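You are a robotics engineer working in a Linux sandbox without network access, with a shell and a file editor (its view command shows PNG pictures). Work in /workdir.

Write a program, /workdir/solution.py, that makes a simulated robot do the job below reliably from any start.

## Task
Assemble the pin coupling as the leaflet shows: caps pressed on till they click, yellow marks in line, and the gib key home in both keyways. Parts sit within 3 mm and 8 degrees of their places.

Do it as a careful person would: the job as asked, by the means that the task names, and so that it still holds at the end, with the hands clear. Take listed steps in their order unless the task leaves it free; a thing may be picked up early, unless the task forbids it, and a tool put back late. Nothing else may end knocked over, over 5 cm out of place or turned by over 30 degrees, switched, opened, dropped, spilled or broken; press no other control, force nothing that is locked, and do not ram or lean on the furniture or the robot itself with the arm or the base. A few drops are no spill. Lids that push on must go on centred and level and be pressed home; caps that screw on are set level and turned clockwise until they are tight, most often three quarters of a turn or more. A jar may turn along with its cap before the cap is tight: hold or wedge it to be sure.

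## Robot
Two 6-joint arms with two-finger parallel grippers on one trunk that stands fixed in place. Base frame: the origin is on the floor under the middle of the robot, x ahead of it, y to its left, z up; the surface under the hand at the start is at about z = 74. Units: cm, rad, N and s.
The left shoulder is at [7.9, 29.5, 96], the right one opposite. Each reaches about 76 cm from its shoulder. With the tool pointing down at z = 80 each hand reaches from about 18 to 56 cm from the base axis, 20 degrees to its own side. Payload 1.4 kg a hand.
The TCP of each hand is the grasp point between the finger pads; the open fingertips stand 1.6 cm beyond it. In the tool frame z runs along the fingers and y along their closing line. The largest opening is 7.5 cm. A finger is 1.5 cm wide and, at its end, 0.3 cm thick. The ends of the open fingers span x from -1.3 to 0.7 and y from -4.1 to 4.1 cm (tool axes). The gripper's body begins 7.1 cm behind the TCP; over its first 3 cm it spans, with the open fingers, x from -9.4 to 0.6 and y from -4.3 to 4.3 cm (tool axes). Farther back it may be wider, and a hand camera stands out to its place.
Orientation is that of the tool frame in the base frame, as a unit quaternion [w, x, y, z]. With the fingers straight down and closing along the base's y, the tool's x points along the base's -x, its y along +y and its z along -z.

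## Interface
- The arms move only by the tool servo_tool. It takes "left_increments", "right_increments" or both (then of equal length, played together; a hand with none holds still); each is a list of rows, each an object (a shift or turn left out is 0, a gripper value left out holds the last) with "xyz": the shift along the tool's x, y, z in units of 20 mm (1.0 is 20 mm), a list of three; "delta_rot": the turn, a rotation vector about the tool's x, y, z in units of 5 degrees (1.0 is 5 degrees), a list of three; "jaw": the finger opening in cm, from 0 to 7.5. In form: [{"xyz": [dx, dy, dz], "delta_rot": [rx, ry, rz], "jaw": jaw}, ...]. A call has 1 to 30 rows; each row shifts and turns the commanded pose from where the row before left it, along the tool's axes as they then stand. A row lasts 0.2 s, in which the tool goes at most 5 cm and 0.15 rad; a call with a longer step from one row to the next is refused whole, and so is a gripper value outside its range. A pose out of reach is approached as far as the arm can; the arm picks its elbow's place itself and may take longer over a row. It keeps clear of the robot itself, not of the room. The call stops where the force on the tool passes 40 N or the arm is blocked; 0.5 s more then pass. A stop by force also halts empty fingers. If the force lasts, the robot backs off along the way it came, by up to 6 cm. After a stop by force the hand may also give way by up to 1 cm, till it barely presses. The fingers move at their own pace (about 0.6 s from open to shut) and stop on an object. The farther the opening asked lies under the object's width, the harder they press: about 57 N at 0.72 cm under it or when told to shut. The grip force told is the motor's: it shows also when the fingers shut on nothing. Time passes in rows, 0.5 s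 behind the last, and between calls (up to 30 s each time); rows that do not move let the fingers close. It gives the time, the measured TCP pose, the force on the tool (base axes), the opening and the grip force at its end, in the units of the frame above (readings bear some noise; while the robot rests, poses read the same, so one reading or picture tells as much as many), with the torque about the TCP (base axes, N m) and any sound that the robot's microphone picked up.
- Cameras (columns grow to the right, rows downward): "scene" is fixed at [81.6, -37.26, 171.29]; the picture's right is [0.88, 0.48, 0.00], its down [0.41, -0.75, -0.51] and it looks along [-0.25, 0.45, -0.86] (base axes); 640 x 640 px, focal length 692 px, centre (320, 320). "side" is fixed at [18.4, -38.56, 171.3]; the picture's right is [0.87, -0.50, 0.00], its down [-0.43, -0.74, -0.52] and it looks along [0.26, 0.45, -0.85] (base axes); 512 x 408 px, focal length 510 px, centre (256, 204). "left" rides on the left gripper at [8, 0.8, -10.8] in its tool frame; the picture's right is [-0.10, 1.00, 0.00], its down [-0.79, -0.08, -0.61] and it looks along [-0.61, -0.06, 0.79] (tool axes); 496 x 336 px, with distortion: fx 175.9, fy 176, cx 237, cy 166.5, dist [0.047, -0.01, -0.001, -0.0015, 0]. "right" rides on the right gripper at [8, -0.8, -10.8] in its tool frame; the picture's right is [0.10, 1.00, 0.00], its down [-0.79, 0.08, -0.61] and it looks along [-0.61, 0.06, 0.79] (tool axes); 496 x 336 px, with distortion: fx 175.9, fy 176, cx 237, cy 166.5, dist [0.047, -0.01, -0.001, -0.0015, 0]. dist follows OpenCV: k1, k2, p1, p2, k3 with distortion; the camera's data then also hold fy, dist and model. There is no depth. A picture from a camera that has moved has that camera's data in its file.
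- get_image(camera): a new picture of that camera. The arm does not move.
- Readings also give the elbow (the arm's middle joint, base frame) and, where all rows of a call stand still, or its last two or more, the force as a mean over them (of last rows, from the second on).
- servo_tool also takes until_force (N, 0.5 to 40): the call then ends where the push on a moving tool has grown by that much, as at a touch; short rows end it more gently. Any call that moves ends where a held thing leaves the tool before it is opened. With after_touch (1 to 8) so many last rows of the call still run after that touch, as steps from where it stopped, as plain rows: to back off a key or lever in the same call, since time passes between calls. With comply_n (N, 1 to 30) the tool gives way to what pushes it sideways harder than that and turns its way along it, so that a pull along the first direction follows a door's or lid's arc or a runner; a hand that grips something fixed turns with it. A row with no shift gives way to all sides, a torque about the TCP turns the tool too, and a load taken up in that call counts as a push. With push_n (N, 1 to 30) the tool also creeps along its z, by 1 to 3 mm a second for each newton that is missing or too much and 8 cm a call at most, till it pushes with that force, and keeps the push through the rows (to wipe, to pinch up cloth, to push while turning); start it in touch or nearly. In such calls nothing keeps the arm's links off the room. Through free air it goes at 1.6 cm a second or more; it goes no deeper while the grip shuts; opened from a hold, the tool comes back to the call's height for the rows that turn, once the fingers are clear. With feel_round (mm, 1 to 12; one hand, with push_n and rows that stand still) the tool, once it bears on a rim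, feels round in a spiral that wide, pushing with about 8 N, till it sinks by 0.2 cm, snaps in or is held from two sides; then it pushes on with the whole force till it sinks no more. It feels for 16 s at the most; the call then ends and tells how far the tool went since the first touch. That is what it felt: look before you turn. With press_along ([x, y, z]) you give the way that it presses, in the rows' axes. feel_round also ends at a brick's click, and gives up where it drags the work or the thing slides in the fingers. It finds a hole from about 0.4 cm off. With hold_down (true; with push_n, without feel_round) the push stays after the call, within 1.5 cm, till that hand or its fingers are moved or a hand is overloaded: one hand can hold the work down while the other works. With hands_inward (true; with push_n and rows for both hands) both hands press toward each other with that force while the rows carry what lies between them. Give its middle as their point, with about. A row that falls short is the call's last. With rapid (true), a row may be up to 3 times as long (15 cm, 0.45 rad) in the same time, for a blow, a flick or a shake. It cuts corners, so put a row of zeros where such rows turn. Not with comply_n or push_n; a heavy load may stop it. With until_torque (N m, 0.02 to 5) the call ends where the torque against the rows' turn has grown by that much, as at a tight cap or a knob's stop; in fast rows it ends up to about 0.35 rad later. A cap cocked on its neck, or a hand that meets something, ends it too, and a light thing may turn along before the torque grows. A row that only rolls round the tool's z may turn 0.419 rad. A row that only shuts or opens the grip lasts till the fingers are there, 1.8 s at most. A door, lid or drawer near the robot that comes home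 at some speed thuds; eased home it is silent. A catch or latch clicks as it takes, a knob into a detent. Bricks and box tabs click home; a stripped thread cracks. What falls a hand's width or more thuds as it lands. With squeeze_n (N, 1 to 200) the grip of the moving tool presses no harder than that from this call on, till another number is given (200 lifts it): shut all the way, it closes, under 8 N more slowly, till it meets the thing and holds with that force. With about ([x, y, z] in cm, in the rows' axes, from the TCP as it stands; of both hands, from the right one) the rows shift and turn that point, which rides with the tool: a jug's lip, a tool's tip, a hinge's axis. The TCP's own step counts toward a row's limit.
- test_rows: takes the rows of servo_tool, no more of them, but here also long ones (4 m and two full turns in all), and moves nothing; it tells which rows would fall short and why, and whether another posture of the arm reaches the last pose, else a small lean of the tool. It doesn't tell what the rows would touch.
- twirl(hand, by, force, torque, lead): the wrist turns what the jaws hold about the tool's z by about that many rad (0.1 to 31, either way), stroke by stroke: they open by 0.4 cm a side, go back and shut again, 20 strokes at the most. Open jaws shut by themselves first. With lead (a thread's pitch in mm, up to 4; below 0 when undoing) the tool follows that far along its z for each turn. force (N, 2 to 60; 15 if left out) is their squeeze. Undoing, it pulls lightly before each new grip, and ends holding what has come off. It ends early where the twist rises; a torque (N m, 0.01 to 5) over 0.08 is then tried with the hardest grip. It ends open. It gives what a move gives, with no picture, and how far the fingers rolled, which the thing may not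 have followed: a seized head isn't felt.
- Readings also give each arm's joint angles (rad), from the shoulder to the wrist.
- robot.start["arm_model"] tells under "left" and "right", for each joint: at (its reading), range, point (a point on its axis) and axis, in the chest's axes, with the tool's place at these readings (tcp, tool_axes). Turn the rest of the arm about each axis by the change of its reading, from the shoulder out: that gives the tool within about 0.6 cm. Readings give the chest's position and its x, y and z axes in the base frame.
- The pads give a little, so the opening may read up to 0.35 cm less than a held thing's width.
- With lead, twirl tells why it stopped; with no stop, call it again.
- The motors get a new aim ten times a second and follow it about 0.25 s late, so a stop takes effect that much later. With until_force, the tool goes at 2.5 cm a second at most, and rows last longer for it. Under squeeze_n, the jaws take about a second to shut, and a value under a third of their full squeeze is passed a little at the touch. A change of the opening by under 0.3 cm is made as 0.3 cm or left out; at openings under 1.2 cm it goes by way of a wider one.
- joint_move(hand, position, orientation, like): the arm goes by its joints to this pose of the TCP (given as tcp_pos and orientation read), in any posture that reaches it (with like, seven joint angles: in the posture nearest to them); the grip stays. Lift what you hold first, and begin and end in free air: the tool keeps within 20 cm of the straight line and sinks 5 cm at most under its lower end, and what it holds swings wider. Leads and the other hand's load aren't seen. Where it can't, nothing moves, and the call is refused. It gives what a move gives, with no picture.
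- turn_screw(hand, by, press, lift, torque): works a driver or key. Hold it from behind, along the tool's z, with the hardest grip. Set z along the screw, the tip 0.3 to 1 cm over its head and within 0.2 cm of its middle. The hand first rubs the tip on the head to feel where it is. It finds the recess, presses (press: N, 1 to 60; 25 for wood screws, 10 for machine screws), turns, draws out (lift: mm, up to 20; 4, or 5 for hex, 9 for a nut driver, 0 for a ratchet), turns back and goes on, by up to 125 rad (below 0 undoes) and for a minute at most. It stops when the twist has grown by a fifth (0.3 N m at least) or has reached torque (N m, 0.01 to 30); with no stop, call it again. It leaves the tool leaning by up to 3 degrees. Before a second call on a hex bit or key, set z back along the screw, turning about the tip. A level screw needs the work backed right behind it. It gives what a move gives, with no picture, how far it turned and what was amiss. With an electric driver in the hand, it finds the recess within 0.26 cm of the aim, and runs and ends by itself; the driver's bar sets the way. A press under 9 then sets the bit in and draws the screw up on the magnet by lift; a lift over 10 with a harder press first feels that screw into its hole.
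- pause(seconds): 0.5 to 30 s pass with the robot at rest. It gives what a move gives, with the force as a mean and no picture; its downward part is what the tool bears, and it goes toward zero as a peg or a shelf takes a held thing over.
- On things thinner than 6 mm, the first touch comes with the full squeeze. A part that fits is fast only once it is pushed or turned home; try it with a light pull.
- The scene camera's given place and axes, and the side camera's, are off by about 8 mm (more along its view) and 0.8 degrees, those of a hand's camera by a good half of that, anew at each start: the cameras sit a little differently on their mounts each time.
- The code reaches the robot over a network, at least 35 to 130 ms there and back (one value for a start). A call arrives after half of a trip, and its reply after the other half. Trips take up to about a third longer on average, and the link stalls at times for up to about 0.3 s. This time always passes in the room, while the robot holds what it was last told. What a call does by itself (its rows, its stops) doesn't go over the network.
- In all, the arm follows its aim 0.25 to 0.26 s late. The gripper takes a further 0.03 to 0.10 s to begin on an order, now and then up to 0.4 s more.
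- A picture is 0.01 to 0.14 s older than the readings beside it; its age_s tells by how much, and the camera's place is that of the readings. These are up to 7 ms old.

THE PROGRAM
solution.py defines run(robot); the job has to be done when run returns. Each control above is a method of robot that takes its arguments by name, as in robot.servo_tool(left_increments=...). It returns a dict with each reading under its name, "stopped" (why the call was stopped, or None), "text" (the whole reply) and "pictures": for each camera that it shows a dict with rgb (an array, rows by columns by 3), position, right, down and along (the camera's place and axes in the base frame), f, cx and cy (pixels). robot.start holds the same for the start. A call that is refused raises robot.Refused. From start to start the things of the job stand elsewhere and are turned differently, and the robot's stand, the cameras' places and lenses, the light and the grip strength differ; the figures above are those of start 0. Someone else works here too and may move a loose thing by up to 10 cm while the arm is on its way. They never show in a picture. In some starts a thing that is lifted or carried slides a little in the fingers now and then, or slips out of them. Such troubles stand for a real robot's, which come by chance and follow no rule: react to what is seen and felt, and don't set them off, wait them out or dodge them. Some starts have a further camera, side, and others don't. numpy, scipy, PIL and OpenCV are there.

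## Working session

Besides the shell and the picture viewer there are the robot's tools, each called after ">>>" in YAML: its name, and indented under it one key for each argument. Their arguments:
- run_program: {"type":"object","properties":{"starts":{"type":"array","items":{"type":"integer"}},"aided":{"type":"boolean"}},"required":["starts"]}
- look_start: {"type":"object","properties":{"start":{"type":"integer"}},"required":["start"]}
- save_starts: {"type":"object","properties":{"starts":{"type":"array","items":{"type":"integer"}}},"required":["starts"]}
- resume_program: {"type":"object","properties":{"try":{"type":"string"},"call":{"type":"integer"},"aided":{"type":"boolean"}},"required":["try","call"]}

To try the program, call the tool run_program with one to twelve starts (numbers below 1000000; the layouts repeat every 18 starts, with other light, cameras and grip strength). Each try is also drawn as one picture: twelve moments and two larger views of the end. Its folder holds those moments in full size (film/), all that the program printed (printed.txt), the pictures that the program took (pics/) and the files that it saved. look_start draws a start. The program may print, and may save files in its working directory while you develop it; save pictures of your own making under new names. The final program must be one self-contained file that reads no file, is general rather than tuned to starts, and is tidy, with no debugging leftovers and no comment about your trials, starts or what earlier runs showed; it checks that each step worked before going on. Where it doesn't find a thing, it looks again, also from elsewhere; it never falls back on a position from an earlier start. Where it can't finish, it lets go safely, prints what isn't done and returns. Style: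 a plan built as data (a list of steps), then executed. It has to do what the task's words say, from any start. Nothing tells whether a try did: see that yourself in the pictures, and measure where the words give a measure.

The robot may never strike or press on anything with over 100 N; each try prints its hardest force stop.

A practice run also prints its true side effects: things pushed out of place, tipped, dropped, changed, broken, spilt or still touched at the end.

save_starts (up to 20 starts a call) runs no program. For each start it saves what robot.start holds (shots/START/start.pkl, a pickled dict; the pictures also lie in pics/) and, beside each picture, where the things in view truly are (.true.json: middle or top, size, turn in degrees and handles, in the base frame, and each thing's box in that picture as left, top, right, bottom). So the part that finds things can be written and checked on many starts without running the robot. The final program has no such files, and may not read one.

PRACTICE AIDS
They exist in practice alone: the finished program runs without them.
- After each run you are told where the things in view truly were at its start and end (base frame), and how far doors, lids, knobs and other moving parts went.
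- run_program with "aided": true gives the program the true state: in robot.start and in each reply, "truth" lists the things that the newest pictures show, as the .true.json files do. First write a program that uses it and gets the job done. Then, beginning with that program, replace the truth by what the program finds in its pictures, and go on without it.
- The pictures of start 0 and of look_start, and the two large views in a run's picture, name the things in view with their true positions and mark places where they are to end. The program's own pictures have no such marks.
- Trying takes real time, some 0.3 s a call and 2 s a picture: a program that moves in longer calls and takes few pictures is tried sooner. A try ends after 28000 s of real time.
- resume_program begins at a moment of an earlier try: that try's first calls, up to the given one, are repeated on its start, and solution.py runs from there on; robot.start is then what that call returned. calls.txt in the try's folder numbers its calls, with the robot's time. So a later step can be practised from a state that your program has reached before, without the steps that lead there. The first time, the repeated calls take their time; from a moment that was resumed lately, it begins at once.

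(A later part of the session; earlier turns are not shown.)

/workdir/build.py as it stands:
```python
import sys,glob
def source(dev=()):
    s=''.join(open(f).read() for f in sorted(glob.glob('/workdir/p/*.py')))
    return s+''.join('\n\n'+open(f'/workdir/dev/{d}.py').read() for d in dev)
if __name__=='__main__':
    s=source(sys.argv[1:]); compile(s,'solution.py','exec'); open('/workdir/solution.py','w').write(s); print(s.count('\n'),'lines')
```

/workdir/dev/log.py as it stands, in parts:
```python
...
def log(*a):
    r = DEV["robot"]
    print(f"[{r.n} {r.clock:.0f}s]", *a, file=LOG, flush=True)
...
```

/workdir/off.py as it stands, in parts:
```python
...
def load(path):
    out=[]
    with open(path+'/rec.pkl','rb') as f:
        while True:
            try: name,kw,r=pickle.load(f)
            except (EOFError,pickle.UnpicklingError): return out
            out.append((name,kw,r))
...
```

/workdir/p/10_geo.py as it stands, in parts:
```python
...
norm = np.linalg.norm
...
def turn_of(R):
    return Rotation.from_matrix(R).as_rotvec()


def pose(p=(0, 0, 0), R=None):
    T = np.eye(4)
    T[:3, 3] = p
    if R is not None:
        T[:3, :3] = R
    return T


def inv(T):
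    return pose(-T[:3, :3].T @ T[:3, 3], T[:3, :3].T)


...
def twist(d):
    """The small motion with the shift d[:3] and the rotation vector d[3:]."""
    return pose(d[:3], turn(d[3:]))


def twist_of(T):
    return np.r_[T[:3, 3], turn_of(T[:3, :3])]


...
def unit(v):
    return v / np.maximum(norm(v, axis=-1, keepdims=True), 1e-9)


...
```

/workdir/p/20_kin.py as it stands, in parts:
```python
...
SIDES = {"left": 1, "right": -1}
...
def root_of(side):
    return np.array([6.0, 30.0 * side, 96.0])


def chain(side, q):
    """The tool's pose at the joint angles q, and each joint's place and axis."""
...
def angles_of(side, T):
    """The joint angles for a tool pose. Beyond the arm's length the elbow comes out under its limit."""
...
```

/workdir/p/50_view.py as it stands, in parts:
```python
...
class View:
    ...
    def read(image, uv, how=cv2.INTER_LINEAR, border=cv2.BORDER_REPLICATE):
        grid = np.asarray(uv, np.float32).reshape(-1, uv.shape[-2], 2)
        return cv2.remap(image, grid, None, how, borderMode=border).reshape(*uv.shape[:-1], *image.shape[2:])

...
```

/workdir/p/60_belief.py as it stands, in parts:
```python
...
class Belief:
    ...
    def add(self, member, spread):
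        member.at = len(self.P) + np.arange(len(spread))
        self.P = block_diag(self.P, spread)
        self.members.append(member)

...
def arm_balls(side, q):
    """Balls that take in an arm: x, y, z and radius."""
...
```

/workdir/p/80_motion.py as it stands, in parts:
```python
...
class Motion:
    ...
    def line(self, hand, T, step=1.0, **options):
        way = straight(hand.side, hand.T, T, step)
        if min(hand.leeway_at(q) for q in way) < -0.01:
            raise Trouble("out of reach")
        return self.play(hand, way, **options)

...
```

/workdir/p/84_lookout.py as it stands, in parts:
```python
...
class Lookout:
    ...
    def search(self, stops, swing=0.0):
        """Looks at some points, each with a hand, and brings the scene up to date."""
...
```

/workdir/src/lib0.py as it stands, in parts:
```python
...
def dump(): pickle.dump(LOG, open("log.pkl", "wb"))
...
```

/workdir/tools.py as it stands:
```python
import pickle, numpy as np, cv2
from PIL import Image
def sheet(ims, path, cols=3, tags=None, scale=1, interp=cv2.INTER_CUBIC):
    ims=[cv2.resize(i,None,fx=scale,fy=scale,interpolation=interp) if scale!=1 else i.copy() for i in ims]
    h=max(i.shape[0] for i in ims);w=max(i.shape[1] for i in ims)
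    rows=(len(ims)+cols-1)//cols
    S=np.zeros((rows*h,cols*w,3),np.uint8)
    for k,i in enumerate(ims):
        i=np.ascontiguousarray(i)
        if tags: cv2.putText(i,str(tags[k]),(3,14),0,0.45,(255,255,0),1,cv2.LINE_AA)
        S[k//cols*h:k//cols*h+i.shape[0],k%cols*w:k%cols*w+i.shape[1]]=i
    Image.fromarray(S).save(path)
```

```bash
cd /workdir; cat > t19.py <<'E'
exec(open('/workdir/off.py').read())
import glob,re
def tool_of(r,n):
    w,x,y,z=r[n+'_orientation']; return pose(r[n+'_tcp_pos'],Rotation.from_quat([x,y,z,w]).as_matrix())
D=[]
for p in sorted(glob.glob('runs/010_*')):
    last=None
    for n,(name,kw,r) in enumerate(load(p)):
        if name=='start': last=r
        if name!='servo_tool' or 'refused' in r: continue
        arm=[k[:-11] for k in kw if k.endswith('increments')][0]; oth='left' if arm=='right' else 'right'
        T=tool_of(last,arm); way=[]
        for row in kw[arm+'_increments']:
            T=T@twist(np.r_[np.array(row.get('xyz',[0,0,0]))*2,np.radians(np.array(row.get('delta_rot',[0,0,0]))*5)]); way.append(angles_of(SIDES[arm],T))
        m=[v for k,v in r.items() if 'out of reach' in k]
        D.append(dict(run=p,n=n,arm=arm,way=way,q0=angles_of(SIDES[arm],tool_of(last,arm)),q1=angles_of(SIDES[arm],tool_of(r,arm)),qo=angles_of(SIDES[oth],tool_of(r,oth)),msg=m[0] if m else None,w=r[arm+'_grip_width'],wo=r[oth+'_grip_width'],stopped=r['stopped'],lean=[k for k in r if 'leant' in k]))
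        last=r
pickle.dump(D,open('v/guard.pkl','wb'))
seen=set()
for d in D:
    if d['lean']: print(d['run'],d['n'],d['lean'])
    if d['msg'] and (d['run'],d['n']-1) not in seen:
        s=SIDES[d['arm']]; k=int(re.match(r'rows? (\d+)',d['msg'])[1])
        out=[]
        for q in (d['q0'],d['way'][k-1],d['q1']):
            a,b=arm_balls(s,q),arm_balls(-s,d['qo']); G=cdist(a[:,:3],b[:,:3])-a[:,3:]-b[:,3]; i,j=np.unravel_index(G.argmin(),G.shape); out.append((round(G.min(),1),int(i-len(a)),int(j-len(b))))
        print(d['run'][-7:],d['n'],d['arm'],len(d['way']),d['msg'][:6],d['msg'][-32:],out)
    if d['msg']: seen.add((d['run'],d['n']))
E
python3 t19.py
```

```text
start13 124 left 9 row 5  ; short by 3.1 cm and 0.105 rad) [(np.float64(8.9), -6, -1), (np.float64(-2.2), -6, -4), (np.float64(-2.2), -3, -1)]
start13 217 left 7 row 3  rm; short by 0.9 cm and 0.0 rad) [(np.float64(-1.1), -3, -4), (np.float64(-4.7), -3, -4), (np.float64(-4.4), -3, -4)]
start13 423 right 24 row 20 ; short by 1.9 cm and 0.017 rad) [(np.float64(6.1), -3, -3), (np.float64(-1.9), -4, -8), (np.float64(-1.0), -4, -8)]
start13 542 right 15 row 13 ; short by 0.7 cm and 0.017 rad) [(np.float64(26.8), -4, -3), (np.float64(-6.6), -4, -3), (np.float64(-4.9), -4, -3)]
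start13 639 left 11 row 8  rm; short by 2.3 cm and 0.0 rad) [(np.float64(11.9), -6, -4), (np.float64(-4.2), -3, -9), (np.float64(-2.8), -3, -9)]
start13 677 right 9 row 7  ; short by 3.0 cm and 0.035 rad) [(np.float64(15.2), -4, -3), (np.float64(-6.0), -6, -3), (np.float64(-3.6), -4, -3)]
start13 805 left 19 row 18 ; short by 1.4 cm and 0.035 rad) [(np.float64(37.0), -3, -6), (np.float64(-6.5), -3, -7), (np.float64(-4.6), -3, -6)]
start16 107 left 7 row 4  ; short by 0.9 cm and 0.035 rad) [(np.float64(4.0), -3, -4), (np.float64(-1.1), -7, -4), (np.float64(-0.5), -3, -4)]
start16 519 left 1 row 1  ; short by 0.4 cm and 0.017 rad) [(np.float64(3.7), -8, -4), (np.float64(3.5), -8, -4), (np.float64(3.8), -8, -4)]
start16 644 right 19 row 16 ; short by 2.0 cm and 0.052 rad) [(np.float64(37.2), -4, -3), (np.float64(-5.7), -4, -7), (np.float64(-4.2), -4, -3)]
start16 731 right 20 row 14 rm; short by 0.6 cm and 0.0 rad) [(np.float64(22.0), -4, -3), (np.float64(-1.6), -4, -13), (np.float64(-1.4), -4, -13)]
start16 921 left 18 row 13 ; short by 2.5 cm and 0.105 rad) [(np.float64(27.1), -20, -4), (np.float64(-4.3), -3, -3), (np.float64(-2.1), -3, -3)]
start17 154 right 6 row 2  rm; short by 1.1 cm and 0.0 rad) [(np.float64(0.8), -7, -1), (np.float64(-2.5), -4, -1), (np.float64(-2.0), -4, -1)]
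start17 198 left 11 row 9  ; short by 1.0 cm and 0.017 rad) [(np.float64(20.6), -3, -4), (np.float64(-5.8), -6, -4), (np.float64(-4.8), -3, -4)]
start17 334 left 10 row 6  ; short by 1.0 cm and 0.017 rad) [(np.float64(14.5), -3, -4), (np.float64(-2.4), -3, -4), (np.float64(-1.7), -3, -4)]
start17 726 right 13 row 13 ; short by 0.9 cm and 0.017 rad) [(np.float64(32.8), -4, -5), (np.float64(-0.6), -8, -3), (np.float64(0.5), -8, -3)]
start17 831 left 14 row 10 ; short by 1.6 cm and 0.017 rad) [(np.float64(23.9), -3, -3), (np.float64(-1.5), -3, -9), (np.float64(4.2), -3, -9)]
start17 861 left 15 row 10 ; short by 2.5 cm and 0.017 rad) [(np.float64(24.3), -3, -3), (np.float64(1.5), -3, -9), (np.float64(3.3), -3, -9)]
start17 891 left 14 row 9  ; short by 0.7 cm and 0.017 rad) [(np.float64(23.7), -3, -3), (np.float64(1.5), -3, -9), (np.float64(2.1), -3, -9)]
_start2 61 right 13 row 2  ; short by 1.0 cm and 0.052 rad) [(np.float64(3.8), -5, -6), (np.float64(2.1), -4, -8), (np.float64(3.2), -4, -8)]
start39 58 right 14 row 12 ; short by 0.9 cm and 0.017 rad) [(np.float64(31.2), -28, -3), (np.float64(-5.0), -4, -6), (np.float64(-2.8), -4, -6)]
start39 104 left 10 row 8  ; short by 1.1 cm and 0.122 rad) [(np.float64(4.1), -4, -4), (np.float64(-0.7), -4, -4), (np.float64(-0.5), -4, -4)]
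start39 288 left 15 row 14 ; short by 1.7 cm and 0.035 rad) [(np.float64(32.5), -3, -9), (np.float64(-2.8), -3, -2), (np.float64(-1.4), -6, -8)]
start41 127 left 12 row 8  ; short by 1.0 cm and 0.017 rad) [(np.float64(12.0), -3, -4), (np.float64(-5.2), -3, -4), (np.float64(-4.6), -3, -4)]
start43 1 left 21 row 21 rm; short by 0.5 cm and 0.0 rad) [(np.float64(8.9), -3, -4), (np.float64(1.4), -9, -4), (np.float64(2.0), -9, -4)]
start43 107 right 13 row 5  ; short by 2.3 cm and 0.052 rad) [(np.float64(4.1), -4, -6), (np.float64(-3.4), -4, -4), (np.float64(-3.0), -4, -4)]
start47 70 right 9 row 4  ; short by 1.9 cm and 0.035 rad) [(np.float64(4.0), -4, -6), (np.float64(-6.2), -4, -4), (np.float64(-4.0), -4, -6)]
start47 103 right 7 row 2  rm; short by 2.1 cm and 0.0 rad) [(np.float64(2.9), -9, -6), (np.float64(-1.0), -8, -6), (np.float64(0.6), -9, -6)]
runs/010_start47 182 ['the left forearm leant on something, up to 6 N']
start47 182 left 13 row 12 ; short by 2.1 cm and 0.035 rad) [(np.float64(28.4), -3, -13), (np.float64(-1.0), -7, -15), (np.float64(-0.1), -3, -16)]
runs/010_start47 183 ['the left forearm leant on something, up to 5 N']
start50 223 left 15 row 10 ; short by 0.8 cm and 0.017 rad) [(np.float64(3.7), -5, -4), (np.float64(-2.0), -3, -14), (np.float64(0.5), -3, -14)]
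start50 334 left 10 row 5  ; short by 2.1 cm and 0.035 rad) [(np.float64(5.7), -3, -4), (np.float64(-5.3), -3, -6), (np.float64(-4.4), -3, -4)]
start50 929 right 11 row 8  ; short by 3.3 cm and 0.052 rad) [(np.float64(14.6), -4, -3), (np.float64(-4.4), -4, -6), (np.float64(-1.7), -4, -3)]
start51 1 left 9 row 9  ; short by 0.4 cm and 0.017 rad) [(np.float64(10.3), -3, -4), (np.float64(3.3), -14, -9), (np.float64(3.7), -14, -9)]
runs/010_start9 378 ['the left forearm leant on something, up to 4 N']
_start9 378 left 11 row 11 rm; short by 0.8 cm and 0.0 rad) [(np.float64(27.2), -3, -5), (np.float64(0.2), -3, -5), (np.float64(0.6), -3, -5)]
_start9 864 right 6 row 5  ; short by 1.6 cm and 0.052 rad) [(np.float64(5.4), -3, -8), (np.float64(-5.4), -6, -6), (np.float64(-2.7), -5, -3)]
```

```bash
cd /workdir; cat > lg.py <<'E'
import sys,re
def lines(p):
    for l in open(p if p.endswith('.txt') else p+'/log.txt'):
        l=l.rstrip()
        l=re.sub(r"'(left|right)_mean force': \[[^]]*\],? ?|'stops so far': \d+,? ?|'stopped in row[^:]*: (\"[^\"]*\"|'[^']*'),? ?|; the commanded pose is now the measured one|np.float64| \[\] ","",l)
        if re.search(r"STOP None F \[[^]]*\] ?\{\}",l): continue
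        l=re.sub(r" +"," ",l).replace("[ ","[").replace(" ]","]")
        yield l
if __name__=='__main__':
    a,b=(int(sys.argv[2]),int(sys.argv[3])) if len(sys.argv)>3 else (0,1e9); pat=sys.argv[4] if len(sys.argv)>4 else ''
    n=0;last=None
    for l in lines(sys.argv[1]):
        m=re.match(r"\[(\d+) ",l); n=int(m[1]) if m else n
        if a<=n<=b and re.search(pat,l): print(l[:230])
E
python3 lg.py runs/010_start36 0 125; python3 lg.py runs/010_start36 540 620
```

```text
[24 31s] SEARCHED [('lower ', [52, 9], 1.8), ('upper ', [65, -19], 1.8), ('leafle', [77, 13], 1.7), ('key ra', [59, 39], 1.9), ('pin ra', [39, 36], 1.8), ('washer', [47, 36], 1.9), ('gib ke', [58, 33], 1.3), ('washer', [48, 43], 1
[24 31s] STEP centring piece
[24 31s] PICK centring piece [65.51 24.45 73.98] left tilt 25 head 0 open 4.6 cost 0.5
[26 45s] confirm [65.5 24.45 73.98] rate 0.82 sur 0.2 sig [0.34 0.15 0.32]
[28 47s] confirm [65.5 24.45 73.98] rate 0.83 sur 1.2 sig [0.3 0.13 0.26]
[38 53s] picked w 3.04 F 56.7 grip err mm/deg [0.75 0. 1.82 0.03 0.91 0.09]
[38 53s] PUT centring piece [51.54 8.63 78.56] 0.6
[40 60s] watch from [0.79 -27.71 8.91] tilt 26 head -30
[42 60s] obs off [-2.88 2.15 27.22] lean 0.9 sig [0.29 0.16 0.19] low:0.81/2 cen:0.68/1 | low:0.76/4 cen:0.58/3
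[45 61s] obs off [-2.37 0.83 15.65] lean 0.6 sig [0.26 0.14 0.17] low:0.81/1 cen:0.66/1 | low:0.76/0 cen:0.47/0
[48 62s] obs off [-0.69 0.34 12.22] lean 0.7 sig [0.25 0.13 0.16] low:0.81/1 cen:0.66/1 | low:0.76/0 cen:0.38/1
[51 64s] obs off [-2.35 1.33 7.95] lean 0.5 sig [0.25 0.12 0.16] low:0.81/2 cen:0.66/0 | low:0.76/0 cen:0.45/1
[54 65s] obs off [1.31 0.19 10.77] lean 0.1 sig [0.25 0.12 0.16] low:0.81/1 cen:0.67/0 | low:0.75/0 cen:0.47/0
[57 66s] obs off [-1.4 1.47 7.62] lean 0.2 sig [0.23 0.12 0.15] low:0.81/1 cen:0.66/0 | low:0.76/0 cen:0.44/0
[60 67s] obs off [0.72 -0.08 10.03] lean 0.0 sig [0.23 0.12 0.16] low:0.81/1 cen:0.67/0 | low:0.75/0 cen:0.48/0
[61 69s] STOP stopped in row 6 (left hand): force F [-3.7 2.3 0.9]{}
[63 69s] obs off [-0.33 0.39 3.12] lean 0.4 sig [0.32 0.12 0.16] low:0.81/0 cen:0.65/0 | low:0.76/0 cen:0.50/1
[64 87s] STOP None F [-2.3 0.3 10.8]{'the left tool went since the first touch': [0.01, 0.01, -0.01]}
[66 87s] obs off [-0.34 0.5 3.05] lean 0.6 sig [0.33 0.13 0.15] low:0.81/0 cen:0.65/0 | low:0.76/1 cen:0.47/1
[70 89s] obs off [-1.46 1.31 8.19] lean 0.5 sig [0.26 0.12 0.15] low:0.81/5 cen:0.67/0 | low:0.76/0 cen:0.42/0
[73 91s] obs off [-0.12 -0.35 9.27] lean 0.3 sig [0.24 0.12 0.15] low:0.81/1 cen:0.68/0 | low:0.75/0 cen:0.49/0
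[74 92s] STOP stopped in row 4 (left hand): force F [1.8 -0.6 1.7]{}
[76 92s] obs off [2.42 -1.67 6.77] lean 0.4 sig [0.29 0.12 0.15] low:0.81/1 cen:0.67/0 | low:0.75/0 cen:0.46/0
[77 110s] STOP None F [-4.5 2.3 9.7]{'the left tool went since the first touch': [0.02, 0.02, -0.04]}
[79 110s] obs off [3.74 -1.85 6.59] lean 3.5 sig [0.32 0.13 0.15] low:0.81/1 cen:0.65/0 | low:0.76/1 cen:0.46/1
[83 112s] obs off [-10.39 3.96 7.68] lean 2.2 sig [0.27 0.13 0.17] low:0.81/2 cen:0.68/0 | low:0.78/1 cen:0.44/1
[86 114s] obs off [-6.41 2.87 7.28] lean 1.9 sig [0.25 0.12 0.16] low:0.81/0 cen:0.69/0 | low:0.77/0 cen:0.47/0
[89 115s] obs off [-6.11 2.83 7.3] lean 1.6 sig [0.24 0.12 0.16] low:0.81/1 cen:0.69/0 | low:0.77/1 cen:0.47/0
[92 116s] obs off [-6.08 2.82 7.29] lean 1.6 sig [0.23 0.11 0.16] low:0.81/1 cen:0.69/0 | low:0.77/1 cen:0.47/0
[95 117s] obs off [-5.88 2.71 7.19] lean 1.6 sig [0.23 0.11 0.15] low:0.81/0 cen:0.69/0 | low:0.77/1 cen:0.45/0
[98 119s] obs off [-5.6 2.56 7.07] lean 1.3 sig [0.23 0.11 0.16] low:0.81/1 cen:0.69/0 | low:0.77/1 cen:0.45/0
[99 121s] STOP stopped in row 5 (left hand): force F [5. -1.5 -1.1]{}
[101 121s] obs off [-0.02 0.18 3.67] lean 2.1 sig [0.35 0.12 0.16] low:0.81/1 cen:0.60/7 | low:0.76/0 cen:0.47/0
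[102 138s] STOP None F [-4.3 0.5 9.7]{'the left tool went since the first touch': [0.01, 0.0, -0.01]}
[104 138s] obs off [0.49 -0.04 3.36] lean 1.1 sig [0.36 0.12 0.15] low:0.81/1 cen:0.57/2 | low:0.76/1 cen:0.49/1
[105 140s] TROUBLE the centring piece doesn't go in
[105 140s] PUT centring piece [28. 0. 74.] 0.0
[109 148s] obs off [-12.62 11.94 22.07] lean 4.1 sig [0.75 0.68 0.53] low:0.75/3 cen:0.68/3
[111 150s] obs off [-9.68 9.21 6.59] lean 2.9 sig [0.75 0.68 0.49] low:0.77/1 cen:0.67/2
[112 152s] STOP stopped in row 8 (left hand): force F [-0.9 0.6 -0.1]{}
[113 152s] obs off [-18.04 8.3 -7.84] lean 4.2 sig [0.92 0.83 0.61] low:0.74/1 cen:0.67/0
[114 154s] STOP None F [-3.3 -0.3 -0.3]{'heard': 'thud, thud'}
[115 155s] STOP None F [0.2 0.1 -2.1]{'heard': 'thud, thud'}
[117 156s] obs off [0. 0. 0.] lean 0.0 sig [3. 3. 0.8] low:0.78/2
[117 156s] put -> [-0.17 1.03]
[117 156s] PICK centring piece [28. 0. 74.] left tilt 15 head -61 open 4.6 cost 0.1
[119 157s] forget centring piece [28. 0. 74.]
[121 157s] SEARCHED [('lower ', [52, 9], 1.8), ('upper ', [65, -19], 1.8), ('leafle', [77, 13], 1.7), ('key ra', [59, 39], 1.9), ('pin ra', [39, 36], 1.8), ('washer', [47, 36], 1.9), ('gib ke', [57, 33], 0.6), ('washer', [48, 44],
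[121 157s] TROUBLE the centring piece isn't where it was
[540 536s] obs off [-6.3 -5.09 17.14] lean 2.0 yaw -0.2 sig [0.1 0.13 0.12] low:0.79/4 upp:0.67/0 | low:0.74/2 upp:0.63/2
[543 538s] obs off [-4.77 -4.16 25.27] lean 1.5 yaw -0.1 sig [0.11 0.14 0.14] low:0.74/1 upp:0.65/0 | low:0.75/1 upp:0.58/9
[544 540s] STOP stopped in row 7 (right hand): force F [4.4 1.8 1.2]{}
[546 540s] obs off [-4.09 -2.59 15.84] lean 0.7 yaw -0.0 sig [0.11 0.14 0.13] low:0.73/1 upp:0.67/0 | low:0.73/2 upp:0.65/2
[547 557s] STOP None F [-5.5 -5.5 2.1]{'the right tool went since the first touch': [0.01, 0.01, -0.46]}
[549 557s] obs off [-1.71 -1.67 11.24] lean 3.8 yaw -0.3 sig [0.11 0.14 0.13] low:0.78/1 upp:0.69/4 | low:0.75/3 upp:0.64/2
[550 559s] TROUBLE out of reach
[550 559s] PUT upper half [28. 0. 74.] 0.0
[554 566s] obs off [-17.59 -14.12 24.16] lean 4.1 yaw -1.3 sig [0.59 0.53 0.44] low:0.72/16 upp:0.73/1
[556 567s] obs off [-12.16 -7.27 7.61] lean 2.6 yaw -0.7 sig [0.58 0.51 0.39] low:0.76/3 upp:0.73/0
[557 570s] STOP stopped in row 7 (right hand): force F [-1.4 0.7 0.7]{}
[558 570s] obs off [-11.03 -4.12 2.82] lean 1.5 yaw -0.9 sig [0.71 0.6 0.47] low:0.76/2 upp:0.73/2
[561 573s] STOP None F [0.5 0.5 -1.2]{'heard': 'thud'}
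[562 573s] obs off [0. 0. 0.] lean 0.0 yaw -0.9 sig [3. 3. 0.8] low:0.75/3
[562 573s] put -> [-0.73 2.84]
[562 573s] PICK upper half [28. 0. 74.] left tilt 25 head -76 open 5.2 cost 0.2
[565 582s] forget upper half [28. 0. 74.]
[567 582s] SEARCHED [('lower ', [52, 9], 1.8), ('leafle', [77, 13], 1.7), ('key ra', [59, 39], 1.9), ('pin ra', [39, 36], 1.8), ('washer', [47, 36], 1.9), ('gib ke', [58, 33], 0.7), ('washer', [48, 44], 1.4), ('washer', [47, 39], 
[567 582s] TROUBLE the upper half isn't where it was
[591 611s] SEARCHED [('lower ', [52, 9], 1.8), ('leafle', [77, 13], 1.7), ('key ra', [59, 39], 1.9), ('pin ra', [39, 36], 1.8), ('washer', [47, 36], 1.9), ('gib ke', [58, 33], 1.2), ('washer', [48, 44], 1.3), ('washer', [47, 39], 
[615 645s] SEARCHED [('lower ', [52, 9], 1.8), ('leafle', [77, 13], 1.7), ('key ra', [59, 39], 1.9), ('pin ra', [39, 36], 1.8), ('washer', [47, 36], 1.9), ('gib ke', [58, 33], 1.0), ('washer', [48, 44], 1.4), ('washer', [47, 39], 
[615 645s] TROUBLE no upper half could be put in
[615 645s] FAILED upper half no upper half could be put in
[615 645s] STEP shaft
[615 645s] STEP gib key
```

```bash
cd /workdir; cat t11.py; cat v/rp1.txt; python3 -c "import matplotlib; print(matplotlib.__version__)"
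```

```text
exec(open('/workdir/off.py').read())
def tool_of(r,n):
    w,x,y,z=r[n+'_orientation']; return pose(r[n+'_tcp_pos'],Rotation.from_quat([x,y,z,w]).as_matrix())
def track(path):
    rec=load(path); C={n:tool_of(rec[0][2],n) for n in SIDES}; last=rec[0][2]
    for i,(name,kw,r) in enumerate(rec):
        if name!='servo_tool': continue
        for n in SIDES:
            rows=kw.get(n+'_increments')
            if not rows: continue
            C0=C[n]; Cs=[]
            for row in rows:
                C[n]=C[n]@twist(np.r_[np.array(row.get('xyz',[0,0,0]))*2,np.radians(np.array(row.get('delta_rot',[0,0,0]))*5)]); Cs.append(C[n])
            yield i,n,kw,C0,Cs,tool_of(last,n),tool_of(r,n),r
            if r['stopped']:
                p=tool_of(r,n)[:3,3]; C[n]=min([C0]+Cs,key=lambda T:norm(T[:3,3]-p))
        last=r
if __name__=='__main__':
  a,b=map(int,sys.argv[2:4])
  for i,n,kw,C0,Cs,T0,T1,r in track(sys.argv[1]):
    if a<=i<=b:
        s=SIDES[n]; d=np.degrees
        print(i,n[0],len(Cs),'dcmd',d(angles_of(s,Cs[-1])-angles_of(s,C0)),'dq',d(angles_of(s,T1)-angles_of(s,T0)),'cmd-q',d(angles_of(s,Cs[-1])-angles_of(s,T1)),(Cs[-1][:3,3]-T1[:3,3]).round(2)*10,'S'*bool(r['stopped']))Traceback (most recent call last):
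  File "<string>", line 1, in <module>
    import matplotlib; print(matplotlib.__version__)
    ^^^^^^^^^^^^^^^^^
ModuleNotFoundError: No module named 'matplotlib'
```

```bash
cd /workdir; cat > t20.py <<'E'
exec(open('/workdir/t11.py').read().split("if __name__")[0])
import glob
D=[]
for p in sorted(glob.glob('runs/010_*')):
    rec=load(p); C={n:tool_of(rec[0][2],n) for n in SIDES}; last=rec[0][2]; exact={n:True for n in SIDES}
    for i,(name,kw,r) in enumerate(rec):
        if name!='servo_tool' or 'refused' in r: continue
        n=[k[:-11] for k in kw if k.endswith('increments')][0]; s=SIDES[n]; rows=kw[n+'_increments']; Cs=[C[n]]
        for row in rows: Cs.append(Cs[-1]@twist(np.r_[np.array(row.get('xyz',[0,0,0]))*2,np.radians(np.array(row.get('delta_rot',[0,0,0]))*5)]))
        T0,T1=tool_of(last,n),tool_of(r,n); short=any('out of reach' in k for k in r)
        D.append(dict(run=p[9:],i=i,arm=n,rows=len(rows),c=np.degrees([angles_of(s,T) for T in Cs]),q0=np.degrees(angles_of(s,T0)),q1=np.degrees(angles_of(s,T1)),C0=Cs[0],C1=Cs[-1],T0=T0,T1=T1,exact=exact[n],odd=bool(r['stopped'] or short or 'push_n' in kw),opts=[k for k in kw if 'incr' not in k],jaw='jaw' in rows[0],F=r[n+'_ft_force'],held=r[n+'_finger_force']>10))
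        C[n]=Cs[-1]
        if 'push_n' in kw or short or (r['stopped'] and 'measured one' in r['stopped']): C[n]=T1; exact[n]=bool(r['stopped'] and 'measured one' in r['stopped'])
        elif r['stopped']:
            fine=[a@twist(t*twist_of(inv(a)@b)) for a,b in zip(Cs,Cs[1:]) for t in np.linspace(0,1,11)]
            C[n]=min(fine,key=lambda T:norm(T[:3,3]-T1[:3,3])); exact[n]=False
        last=r
pickle.dump(D,open('v/moves.pkl','wb'))
E
python3 t20.py; cat > plot.py <<'E'
import numpy as np,cv2
def scatter(x,y,lim,S=300,c=None,title=''):
    im=np.full((S,S,3),255,np.uint8); lx,ly=(lim,lim) if np.isscalar(lim) else lim
    cv2.line(im,(0,S//2),(S,S//2),(180,180,180));cv2.line(im,(S//2,0),(S//2,S),(180,180,180)); cv2.line(im,(0,int(S/2+lx/ly*S/2)),(S,int(S/2-lx/ly*S/2)),(210,210,210))
    for k,(a,b) in enumerate(zip(x,y)):
        cv2.circle(im,(int(S/2+np.clip(a/lx,-1,1)*S*.495),int(S/2-np.clip(b/ly,-1,1)*S*.495)),1,[(0,0,200),(220,0,0),(0,150,0)][int(c[k])] if c is not None else (0,0,0),-1)
    cv2.putText(im,f"{title} +-{lx},{ly}",(3,14),0,.45,(0,0,0),1,cv2.LINE_AA); cv2.rectangle(im,(0,0),(S-1,S-1),(0,0,0))
    return im
E
cat > t21.py <<'E'
exec(open('/workdir/off.py').read()); from plot import scatter
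D=[d for d in pickle.load(open('v/moves.pkl','rb')) if not d['odd'] and not d['jaw'] and not d['opts']]
ims=[]
S=[d for d in D if d['rows']<=2]; print(len(S))
for j in range(6): ims.append(scatter([d['c'][-1][j]-d['q0'][j] for d in S],[d['c'][-1][j]-d['q1'][j] for d in S],(1.5,.75),260,[d['arm']=='left' for d in S],f'J{j+1} lag~demand'))
for j in range(6): ims.append(scatter([d['c'][-1][j]-d['c'][0][j] for d in S],[d['q1'][j]-d['q0'][j] for d in S],1.5,260,[d['arm']=='left' for d in S],f'J{j+1} dq~dcmd'))
L=[d for d in D if d['rows']>4]
for j in range(6): ims.append(scatter([d['c'][-1][j]-d['c'][-3][j] for d in L],[d['c'][-1][j]-d['q1'][j] for d in L],(6,.75),260,[d['arm']=='left' for d in L],f'J{j+1} long'))
sheet(ims,'v/a.png',6)
E
python3 t21.py
```

```text
1489
```

View /workdir/v/a.png

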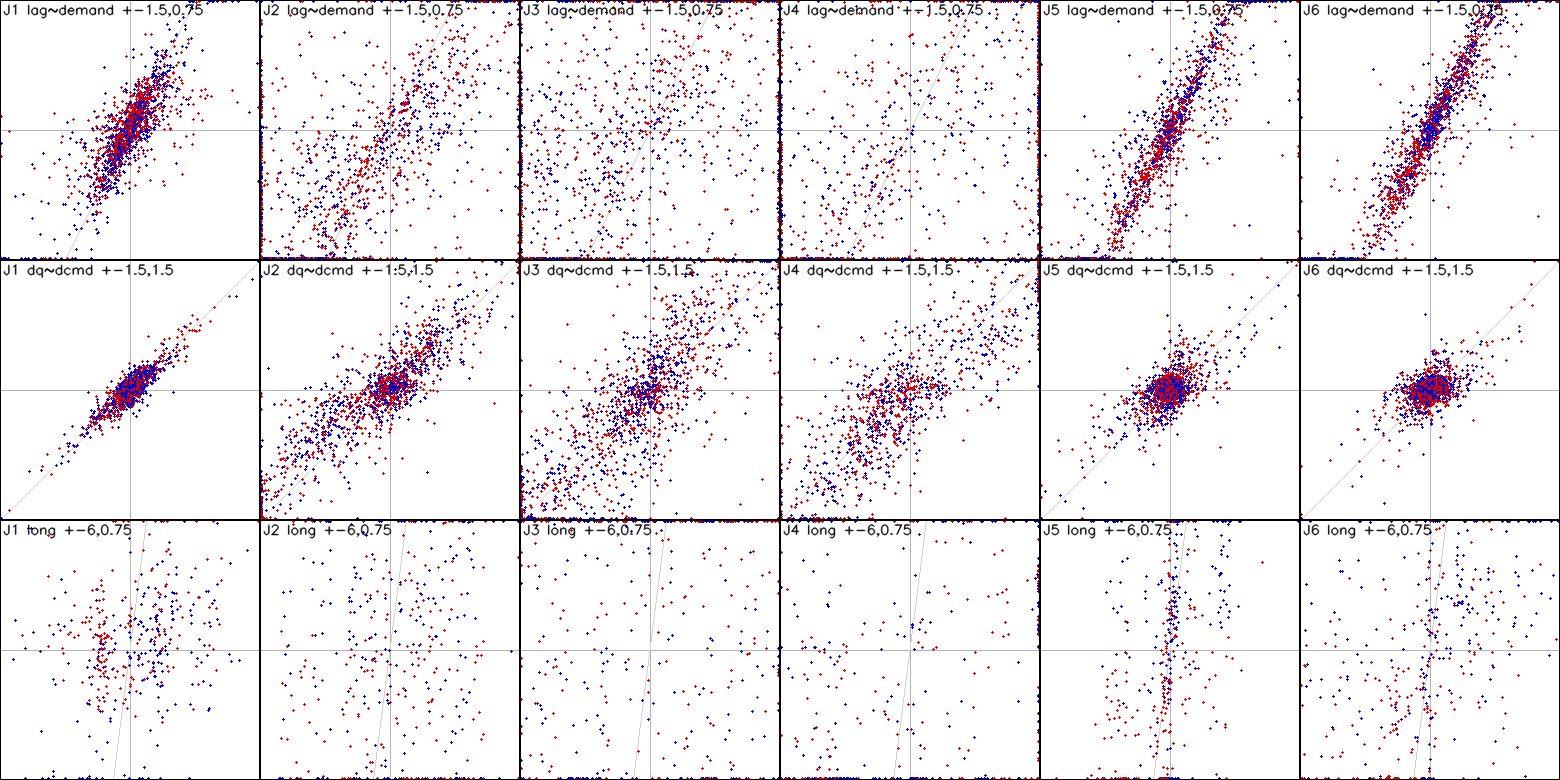

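```bash
cd /workdir; cat > t22.py <<'E'
exec(open('/workdir/off.py').read())
D=pickle.load(open('v/moves.pkl','rb'))
for run,a,b in (('start36',25,62),('start2',25,54),('start17',25,56)):
  print(run)
  for d in D:
    if d['run']==run and a<=d['i']<=b and d['arm']=='left':
        print(d['i'],d['rows'],'dcmd',d['c'][-1]-d['c'][0],'dq',d['q1']-d['q0'],'lag',d['c'][-1]-d['q1'],'xyz',(d['C1']-d['C0'])[:3,3]*10,(d['C1']-d['T1'])[:3,3]*10,'S'*d['odd'])
E
python3 t22.py | sed 's/  */ /g; s/\[ /[/g'
```

```text
start36
25 13 dcmd [-11.6 75.63 -74.09 -17.62 3.9 11.16] dq [-11.58 76.15 -75.32 -16.8 3.64 10.79] lag [-0.06 -0.49 1.19 -0.74 0.21 0.18] xyz [320.67 -82.41 -200.58] [-0.36 -0.08 -0.88] 
27 1 dcmd [-0.23 -0.48 2.61 -2.14 0.07 0.26] dq [-0.19 -0.16 2.66 -2.27 -0.03 0.31] lag [-0.1 -0.8 1.15 -0.61 0.3 0.12] xyz [-0.8 -2.32 -7.25] [0.14 -0.3 2.38] 
29 3 dcmd [-0. 0.34 2.48 -2.9 0.25 0.02] dq [-0.03 0.37 1.73 -2.33 0.03 0.02] lag [-0.08 -0.84 1.89 -1.18 0.53 0.13] xyz [0.09 0.68 -13.8 ] [-0.67 0.68 -0.72] 
31 1 dcmd [-0.04 0.15 0.56 -0.63 0.13 0.1 ] dq [-0.17 0.12 0.65 -0.73 0.54 0.17] lag [0.05 -0.8 1.8 -1.08 0.11 0.06] xyz [-0.42 -0.07 -3.86] [-0.78 0.91 -0.68] 
33 1 dcmd [0.1 -0.09 0.19 -0.11 -0.07 -0.06] dq [0.08 -0.31 0.99 -0.46 -0.05 -0.07] lag [0.08 -0.58 1. -0.73 0.09 0.07] xyz [-0.02 0.92 -0.03] [0.59 0.93 1.09] 
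35 1 dcmd [0. 0. 0. 0. 0. 0.] dq [0.05 -1.24 2.8 -1.92 0.01 -0.06] lag [0.03 0.66 -1.8 1.19 0.08 0.13] xyz [0. 0. 0.] [1.09 0.33 1.99] 
36 1 dcmd [-0. -0.9 1.63 -0.4 -0.02 -0.07] dq [-0.04 -0.75 1.43 -0.43 -0. 0.05] lag [0.07 0.51 -1.6 1.22 0.06 0.01] xyz [-2.7 0.24 0.49] [0.69 0.78 2.37] 
37 2 dcmd [-0.02 -1.76 -0.73 2.5 -0.01 -0.02] dq [0.03 -1.55 -0.81 2.83 -0.05 -0.01] lag [0.01 0.3 -1.52 0.89 0.1 0. ] xyz [-1.32 -0.06 18.67] [2.17 0.22 4.35] 
39 10 dcmd [-19.04 -32.14 49.77 -18.71 -5.12 -10.43] dq [-19.13 -32.29 48.61 -17.29 -4.8 -10.21] lag [0.1 0.45 -0.36 -0.54 -0.22 -0.22] xyz [-133.67 -155.26 48.78] [3.1 -1.05 -1.27] 
43 2 dcmd [0.12 0.79 1.65 -2.83 -0.26 0.49] dq [0.16 0.73 1.72 -3.11 -0.39 0.13] lag [0. 0.51 -0.46 -0.23 -0.08 0.18] xyz [0.11 -0.16 -11.92] [2.01 -1.31 -1.59] 
46 1 dcmd [0.12 0.13 0.65 -1.43 0.05 0.3 ] dq [0.07 0.44 0.21 -0.92 -0.04 0.28] lag [0.05 0.2 -0.02 -0.74 0.01 0.21] xyz [1.92 0.15 -2.79] [2.53 -0.86 -0.68] 
49 1 dcmd [0.01 -0.35 1.1 -1.13 -0.05 -0.1 ] dq [-0.03 -0.19 1.33 -1.46 0.2 0.11] lag [0.09 0.04 -0.25 -0.41 -0.24 -0. ] xyz [-0.88 0.46 -1.46] [2.84 -1.2 1.46] 
52 1 dcmd [0.09 0.12 -0.5 0.04 -0.21 -0.03] dq [0.12 0.2 -0.99 0.38 -0.34 -0.06] lag [0.06 -0.04 0.23 -0.75 -0.11 0.03] xyz [2.37 -0.85 1.58] [1.71 -0.54 0.04] 
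55 1 dcmd [-0.35 -0.05 0.4 -0.18 0.29 0.01] dq [-0.28 -0.15 0.99 -0.61 0.17 0.12] lag [-0.01 0.05 -0.36 -0.32 0. -0.08] xyz [-2.27 -1.35 -1.43] [3.04 -1.39 1.81] 
58 1 dcmd [-0.07 0.11 -0.43 0.27 -0.04 -0.02] dq [-0.06 0.02 -0.46 0.07 -0.06 -0.06] lag [-0.02 0.14 -0.33 -0.12 0.02 -0.03] xyz [0.77 -1.16 0.99] [1.91 -0.95 0.71] 
61 7 dcmd [0.01 1.59 1.74 -3.16 -0.05 0.04] dq [0. 0.68 0.67 -1.09 0.08 0. ] lag [-0.01 1.05 0.73 -2.19 -0.11 -0. ] xyz [-1.7 0.74 -18.29] [1.31 -1.02 -9.79] S
start2
25 12 dcmd [-33.9 40.36 -7.28 -47.26 12.74 31.47] dq [-33.82 40.52 -7.84 -46.31 12.05 30.95] lag [0.03 0.12 0.19 -0.63 0.16 0.07] xyz [157.16 -229.48 -199.38] [1.24 0.16 -1.15] 
27 1 dcmd [0.49 1.07 0.55 -1.08 -0.01 -0.64] dq [0.31 1.13 0.54 -1.1 0.37 -0.22] lag [0.21 0.05 0.2 -0.61 -0.22 -0.35] xyz [-0.53 5.13 -9.91] [1.42 0.79 -0.76] 
29 3 dcmd [0.04 1.84 0.59 -2.51 -0.16 -0.27] dq [0.18 1.75 0.72 -2.71 -0.27 -0.39] lag [0.07 0.14 0.07 -0.41 -0.11 -0.24] xyz [0.34 -0.09 -14.71] [0.76 0.11 -1.07] 
31 1 dcmd [0.02 0.39 -0.05 -0.4 -0.15 0.13] dq [-0.02 0.46 -0.03 -0.28 0.06 0.02] lag [0.11 0.08 0.05 -0.52 -0.32 -0.13] xyz [0.45 -0.61 -2.49] [1.41 -0.61 -0.37] 
33 1 dcmd [0. 0. 0. 0. 0. 0.] dq [-0. 0.16 -0.19 -0.08 0.02 -0.13] lag [0.11 -0.08 0.24 -0.44 -0.34 -0. ] xyz [0. 0. 0.] [0.41 -0.31 -0.07] 
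34 1 dcmd [-0.02 -0.64 -0.33 1.04 0.11 -0.02] dq [-0.01 -0.23 -0.08 0.67 -0.03 0.05] lag [0.1 -0.49 -0.01 -0.07 -0.21 -0.07] xyz [0.15 0.08 5.51] [1.96 -0.63 3.95] 
35 2 dcmd [-0.02 -2.2 -1.14 3.69 0.05 0.01] dq [0. -2.24 -0.92 3.43 -0.02 -0.09] lag [0.08 -0.45 -0.24 0.19 -0.14 0.04] xyz [-0.69 0.33 19.01] [2.07 -0.7 4.46] 
37 11 dcmd [-15.66 7.35 -24.59 13.33 -13.58 -28.48] dq [-15.65 6.81 -25.14 14.4 -13.39 -28.14] lag [0.07 0.08 0.31 -0.88 -0.33 -0.3 ] xyz [-29.81 -164.48 48.91] [1.36 -1.28 -1.33] 
41 2 dcmd [0.25 0.88 1.15 -2.18 -0.34 0.12] dq [0.23 0.86 1.17 -2.14 -0.39 -0.03] lag [0.13 -0.02 0.38 -1.03 -0.37 -0.18] xyz [1.47 0.36 -11.52] [1.92 -1.22 -0.66] 
44 1 dcmd [0.03 -0.02 0.93 -1.33 -0.15 0.19] dq [0.02 0.15 0.97 -1.37 -0.04 -0. ] lag [0.14 -0.2 0.35 -1. -0.47 0.01] xyz [0.18 -0.53 -3.24] [2.01 -1.75 1.11] 
47 1 dcmd [-0.01 0.01 0.05 -0.22 0.06 0.11] dq [-0.01 -0.12 0.26 -0.27 0.03 -0.03] lag [0.14 -0.06 0.14 -0.95 -0.44 0.15] xyz [0.43 -0.4 -0.1 ] [2.44 -2.15 1. ] 
50 1 dcmd [0. 0.12 0.14 -0.38 -0.03 0.08] dq [0.06 0.13 -0.03 -0.42 -0.27 0.02] lag [0.09 -0.08 0.31 -0.9 -0.2 0.21] xyz [0.28 -0.4 -1.38] [1.72 -1.35 0.12] 
53 7 dcmd [-0.02 1.37 1.44 -2.67 0.09 0.1 ] dq [-0.07 0.55 1.25 -1.83 0.02 0.03] lag [0.14 0.75 0.5 -1.74 -0.13 0.29] xyz [-0.46 0.37 -16.83] [2.26 -0.98 -7.21] S
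start17
40 14 dcmd [-20.59 37.07 -17.63 -54.46 -39.77 -28.75] dq [-20.46 36.98 -17.87 -53.67 -39.68 -28.82] lag [-0.07 0.11 0.27 -0.62 -0.3 -0.21] xyz [238.26 -255.25 -74.34] [0.02 -1.33 -1.1 ] 
```

```bash
cd /workdir; cat > t23.py <<'E'
exec(open('/workdir/off.py').read()); from plot import scatter
D=pickle.load(open('v/moves.pkl','rb'))
def cyl(d,v):
    r=unit((d['T0'][:3,3]-root_of(SIDES[d['arm']]))*(1,1,0)); return np.array([r@v,np.cross(Z,r)@v,v[2]])*10
rows=[]
for run in {d['run'] for d in D}:
  for arm in SIDES:
    L=[d for d in D if d['run']==run and d['arm']==arm]
    for d in L:
        d['u']=cyl(d,(d['C1']-d['C0'])[:3,3]); d['m']=cyl(d,(d['T1']-d['T0'])[:3,3]); d['e']=d['m']-d['u']; d['last']=cyl(d,(chain(SIDES[arm],np.radians(d['c'][-1]))[0]-chain(SIDES[arm],np.radians(d['c'][max(0,len(d['c'])-3)]))[0])[:3,3])
    for a,b,c in zip(L,L[1:],L[2:]):
        if not(a['odd'] or b['odd'] or c['odd'] or c['opts'] or c['jaw']) and c['rows']<=2 and norm(c['u'])<15 and norm(b['u'])>0: rows.append((a,b,c))
print(len(rows))
ims=[]
sat=lambda v:np.clip(v,-3,3)
for k,name in enumerate(('rad','tan','z')):
    y=np.array([c['e'][k] for a,b,c in rows])
    Xs=np.array([np.r_[c['u'],sat(c['u']),sat(b['last']),b['e'][k],a['e'][k],1] for a,b,c in rows]); w=np.ones(len(y))
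    for _ in range(6):
        co=np.linalg.lstsq(Xs*w[:,None],y*w,rcond=None)[0]; r=y-Xs@co; w=1/np.sqrt(1+(r/1.0)**2)
    print(name,'sd',1.48*np.median(abs(y)).round(2),'res',1.48*np.median(abs(r)).round(2),co)
    ims.append(scatter([c['u'][k] for a,b,c in rows],[c['m'][k] for a,b,c in rows],6,400,[b['last'][k]>0 for a,b,c in rows],name+' moved~cmd'))
for k in range(3): ims.append(scatter([b['e'][k] for a,b,c in rows],[c['e'][k] for a,b,c in rows],6,400,None,'e~prev e'))
sheet(ims,'v/a.png',3)
E
python3 t23.py
```

```text
1001
rad sd 1.0064 res 0.9027999999999999 [ 0.19  0.03  0.02 -0.5  -0.01  0.09  0.01 -0.01 -0.07 -0.12  0.    0.03]
tan sd 0.6215999999999999 res 0.5327999999999999 [ 0.02  0.16 -0.01 -0.02 -0.38  0.    0.03  0.02  0.01 -0.1  -0.01  0.03]
z sd 1.0952 res 1.0508 [-0.05 -0.17 -0.01 -0.    0.2  -0.11  0.01 -0.03  0.08 -0.05  0.   -0.22]
```

View /workdir/v/a.png

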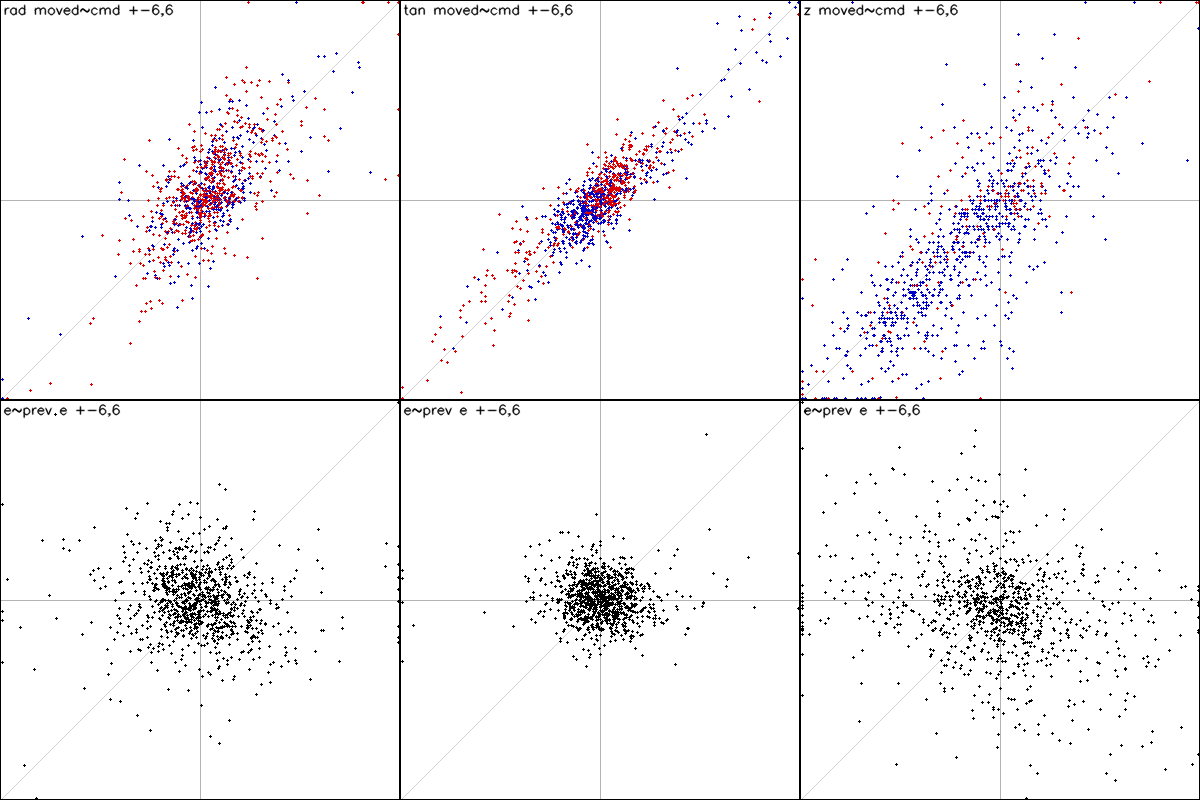

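```bash
cd /workdir; cat >> t23.py <<'E'
print()
def rot(d,A,B): return cyl(d,turn_of(B[:3,:3]@A[:3,:3].T))*5.73
for a,b,c in rows:
    for d in (a,b,c): d['w']=rot(d,d['C0'],d['C1']); d['wm']=rot(d,d['T0'],d['T1']); d['we']=d['wm']-d['w']
print('rot cmd sd',np.std([c['w'] for a,b,c in rows],0),'rot err sd',np.std([c['we'] for a,b,c in rows],0))
def fit(y,Xs,name):
    w=np.ones(len(y))
    for _ in range(6):
        co=np.linalg.lstsq(Xs*w[:,None],y*w,rcond=None)[0]; r=y-Xs@co; w=1/np.sqrt(1+(r/(1.5*np.median(abs(r))))**2)
    print(name,'sd',(1.48*np.median(abs(y))).round(2),'res',(1.48*np.median(abs(r))).round(2),co); return r
for k,name in enumerate(('rad','tan','z')):
    fit(np.array([c['e'][k] for a,b,c in rows]),np.array([np.r_[sat(c['u']),np.clip(c['w'],-.6,.6),sat(b['last']),b['e'][k],1] for a,b,c in rows]),name)
for k,name in enumerate(('wrad','wtan','wz')):
    fit(np.array([c['we'][k] for a,b,c in rows]),np.array([np.r_[sat(c['u']),np.clip(c['w'],-.6,.6),sat(b['last']),b['we'][k],1] for a,b,c in rows]),name)
E_=np.array([np.r_[c['e'],c['we']] for a,b,c in rows]); E_=np.clip(E_,-3,3); print(np.corrcoef(E_.T))
for lo,hi in((0,1),(1,2),(2,4),(4,8),(8,15)):
    e=np.array([c['e'] for a,b,c in rows if lo<norm(c['u'])<=hi]); print(lo,hi,len(e),1.48*np.median(abs(e),0))
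for run in sorted({d['run'] for d in D}):
    e=np.array([c['e'] for a,b,c in rows if c['run']==run]); print(run,len(e),1.48*np.median(abs(e),0))
E
python3 t23.py | tail -n +5
```

```text
rot cmd sd [0.51 1.16 0.23] rot err sd [0.18 0.34 0.18]
rad sd 1.0 res 0.86 [-0.12  0.06  0.12  0.09  1.01 -0.13  0.03  0.   -0.06 -0.12  0.07]
tan sd 0.62 res 0.51 [ 0.01 -0.15 -0.01 -0.74  0.06 -0.43  0.03  0.01  0.01 -0.1   0.03]
z sd 1.1 res 1.1 [ 0.11  0.01 -0.13 -0.13  1.06  0.18  0.   -0.03  0.1  -0.07 -0.19]
wrad sd 0.14 res 0.12 [ 0.01  0.01 -0.   -0.44  0.03 -0.05  0.   -0.01 -0.   -0.04  0.  ]
wtan sd 0.25 res 0.21 [-0.01 -0.01 -0.02  0.02 -0.48  0.03 -0.01  0.    0.01 -0.18 -0.01]
wz sd 0.16 res 0.12 [ 0.01  0.06 -0.   -0.    0.05 -0.7   0.01  0.    0.   -0.19 -0.  ]
[[ 1.   -0.03  0.58 -0.03 -0.69  0.02]
 [-0.03  1.   -0.01  0.18 -0.02  0.28]
 [ 0.58 -0.01  1.    0.03 -0.56 -0.02]
 [-0.03  0.18  0.03  1.    0.01  0.05]
 [-0.69 -0.02 -0.56  0.01  1.   -0.06]
 [ 0.02  0.28 -0.02  0.05 -0.06  1.  ]]
0 1 129 [0.8  0.54 0.81]
1 2 261 [0.97 0.55 1.06]
2 4 373 [1.02 0.61 1.11]
4 8 166 [1.02 0.78 1.46]
8 15 72 [1.17 0.58 1.16]
start13 127 [0.95 0.56 1.23]
start16 181 [0.9  0.62 1.16]
start17 122 [0.85 0.42 0.91]
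start2 5 [0.86 0.33 1.05]
start36 80 [0.94 0.46 1.33]
start39 30 [0.77 0.49 0.71]
start41 72 [1.05 0.64 0.85]
start43 10 [1.12 0.66 1.66]
start47 18 [1.28 0.84 1.12]
start50 124 [1.27 0.69 1.29]
start51 100 [1.03 0.8  0.97]
start9 132 [1.03 0.7  1.14]
```

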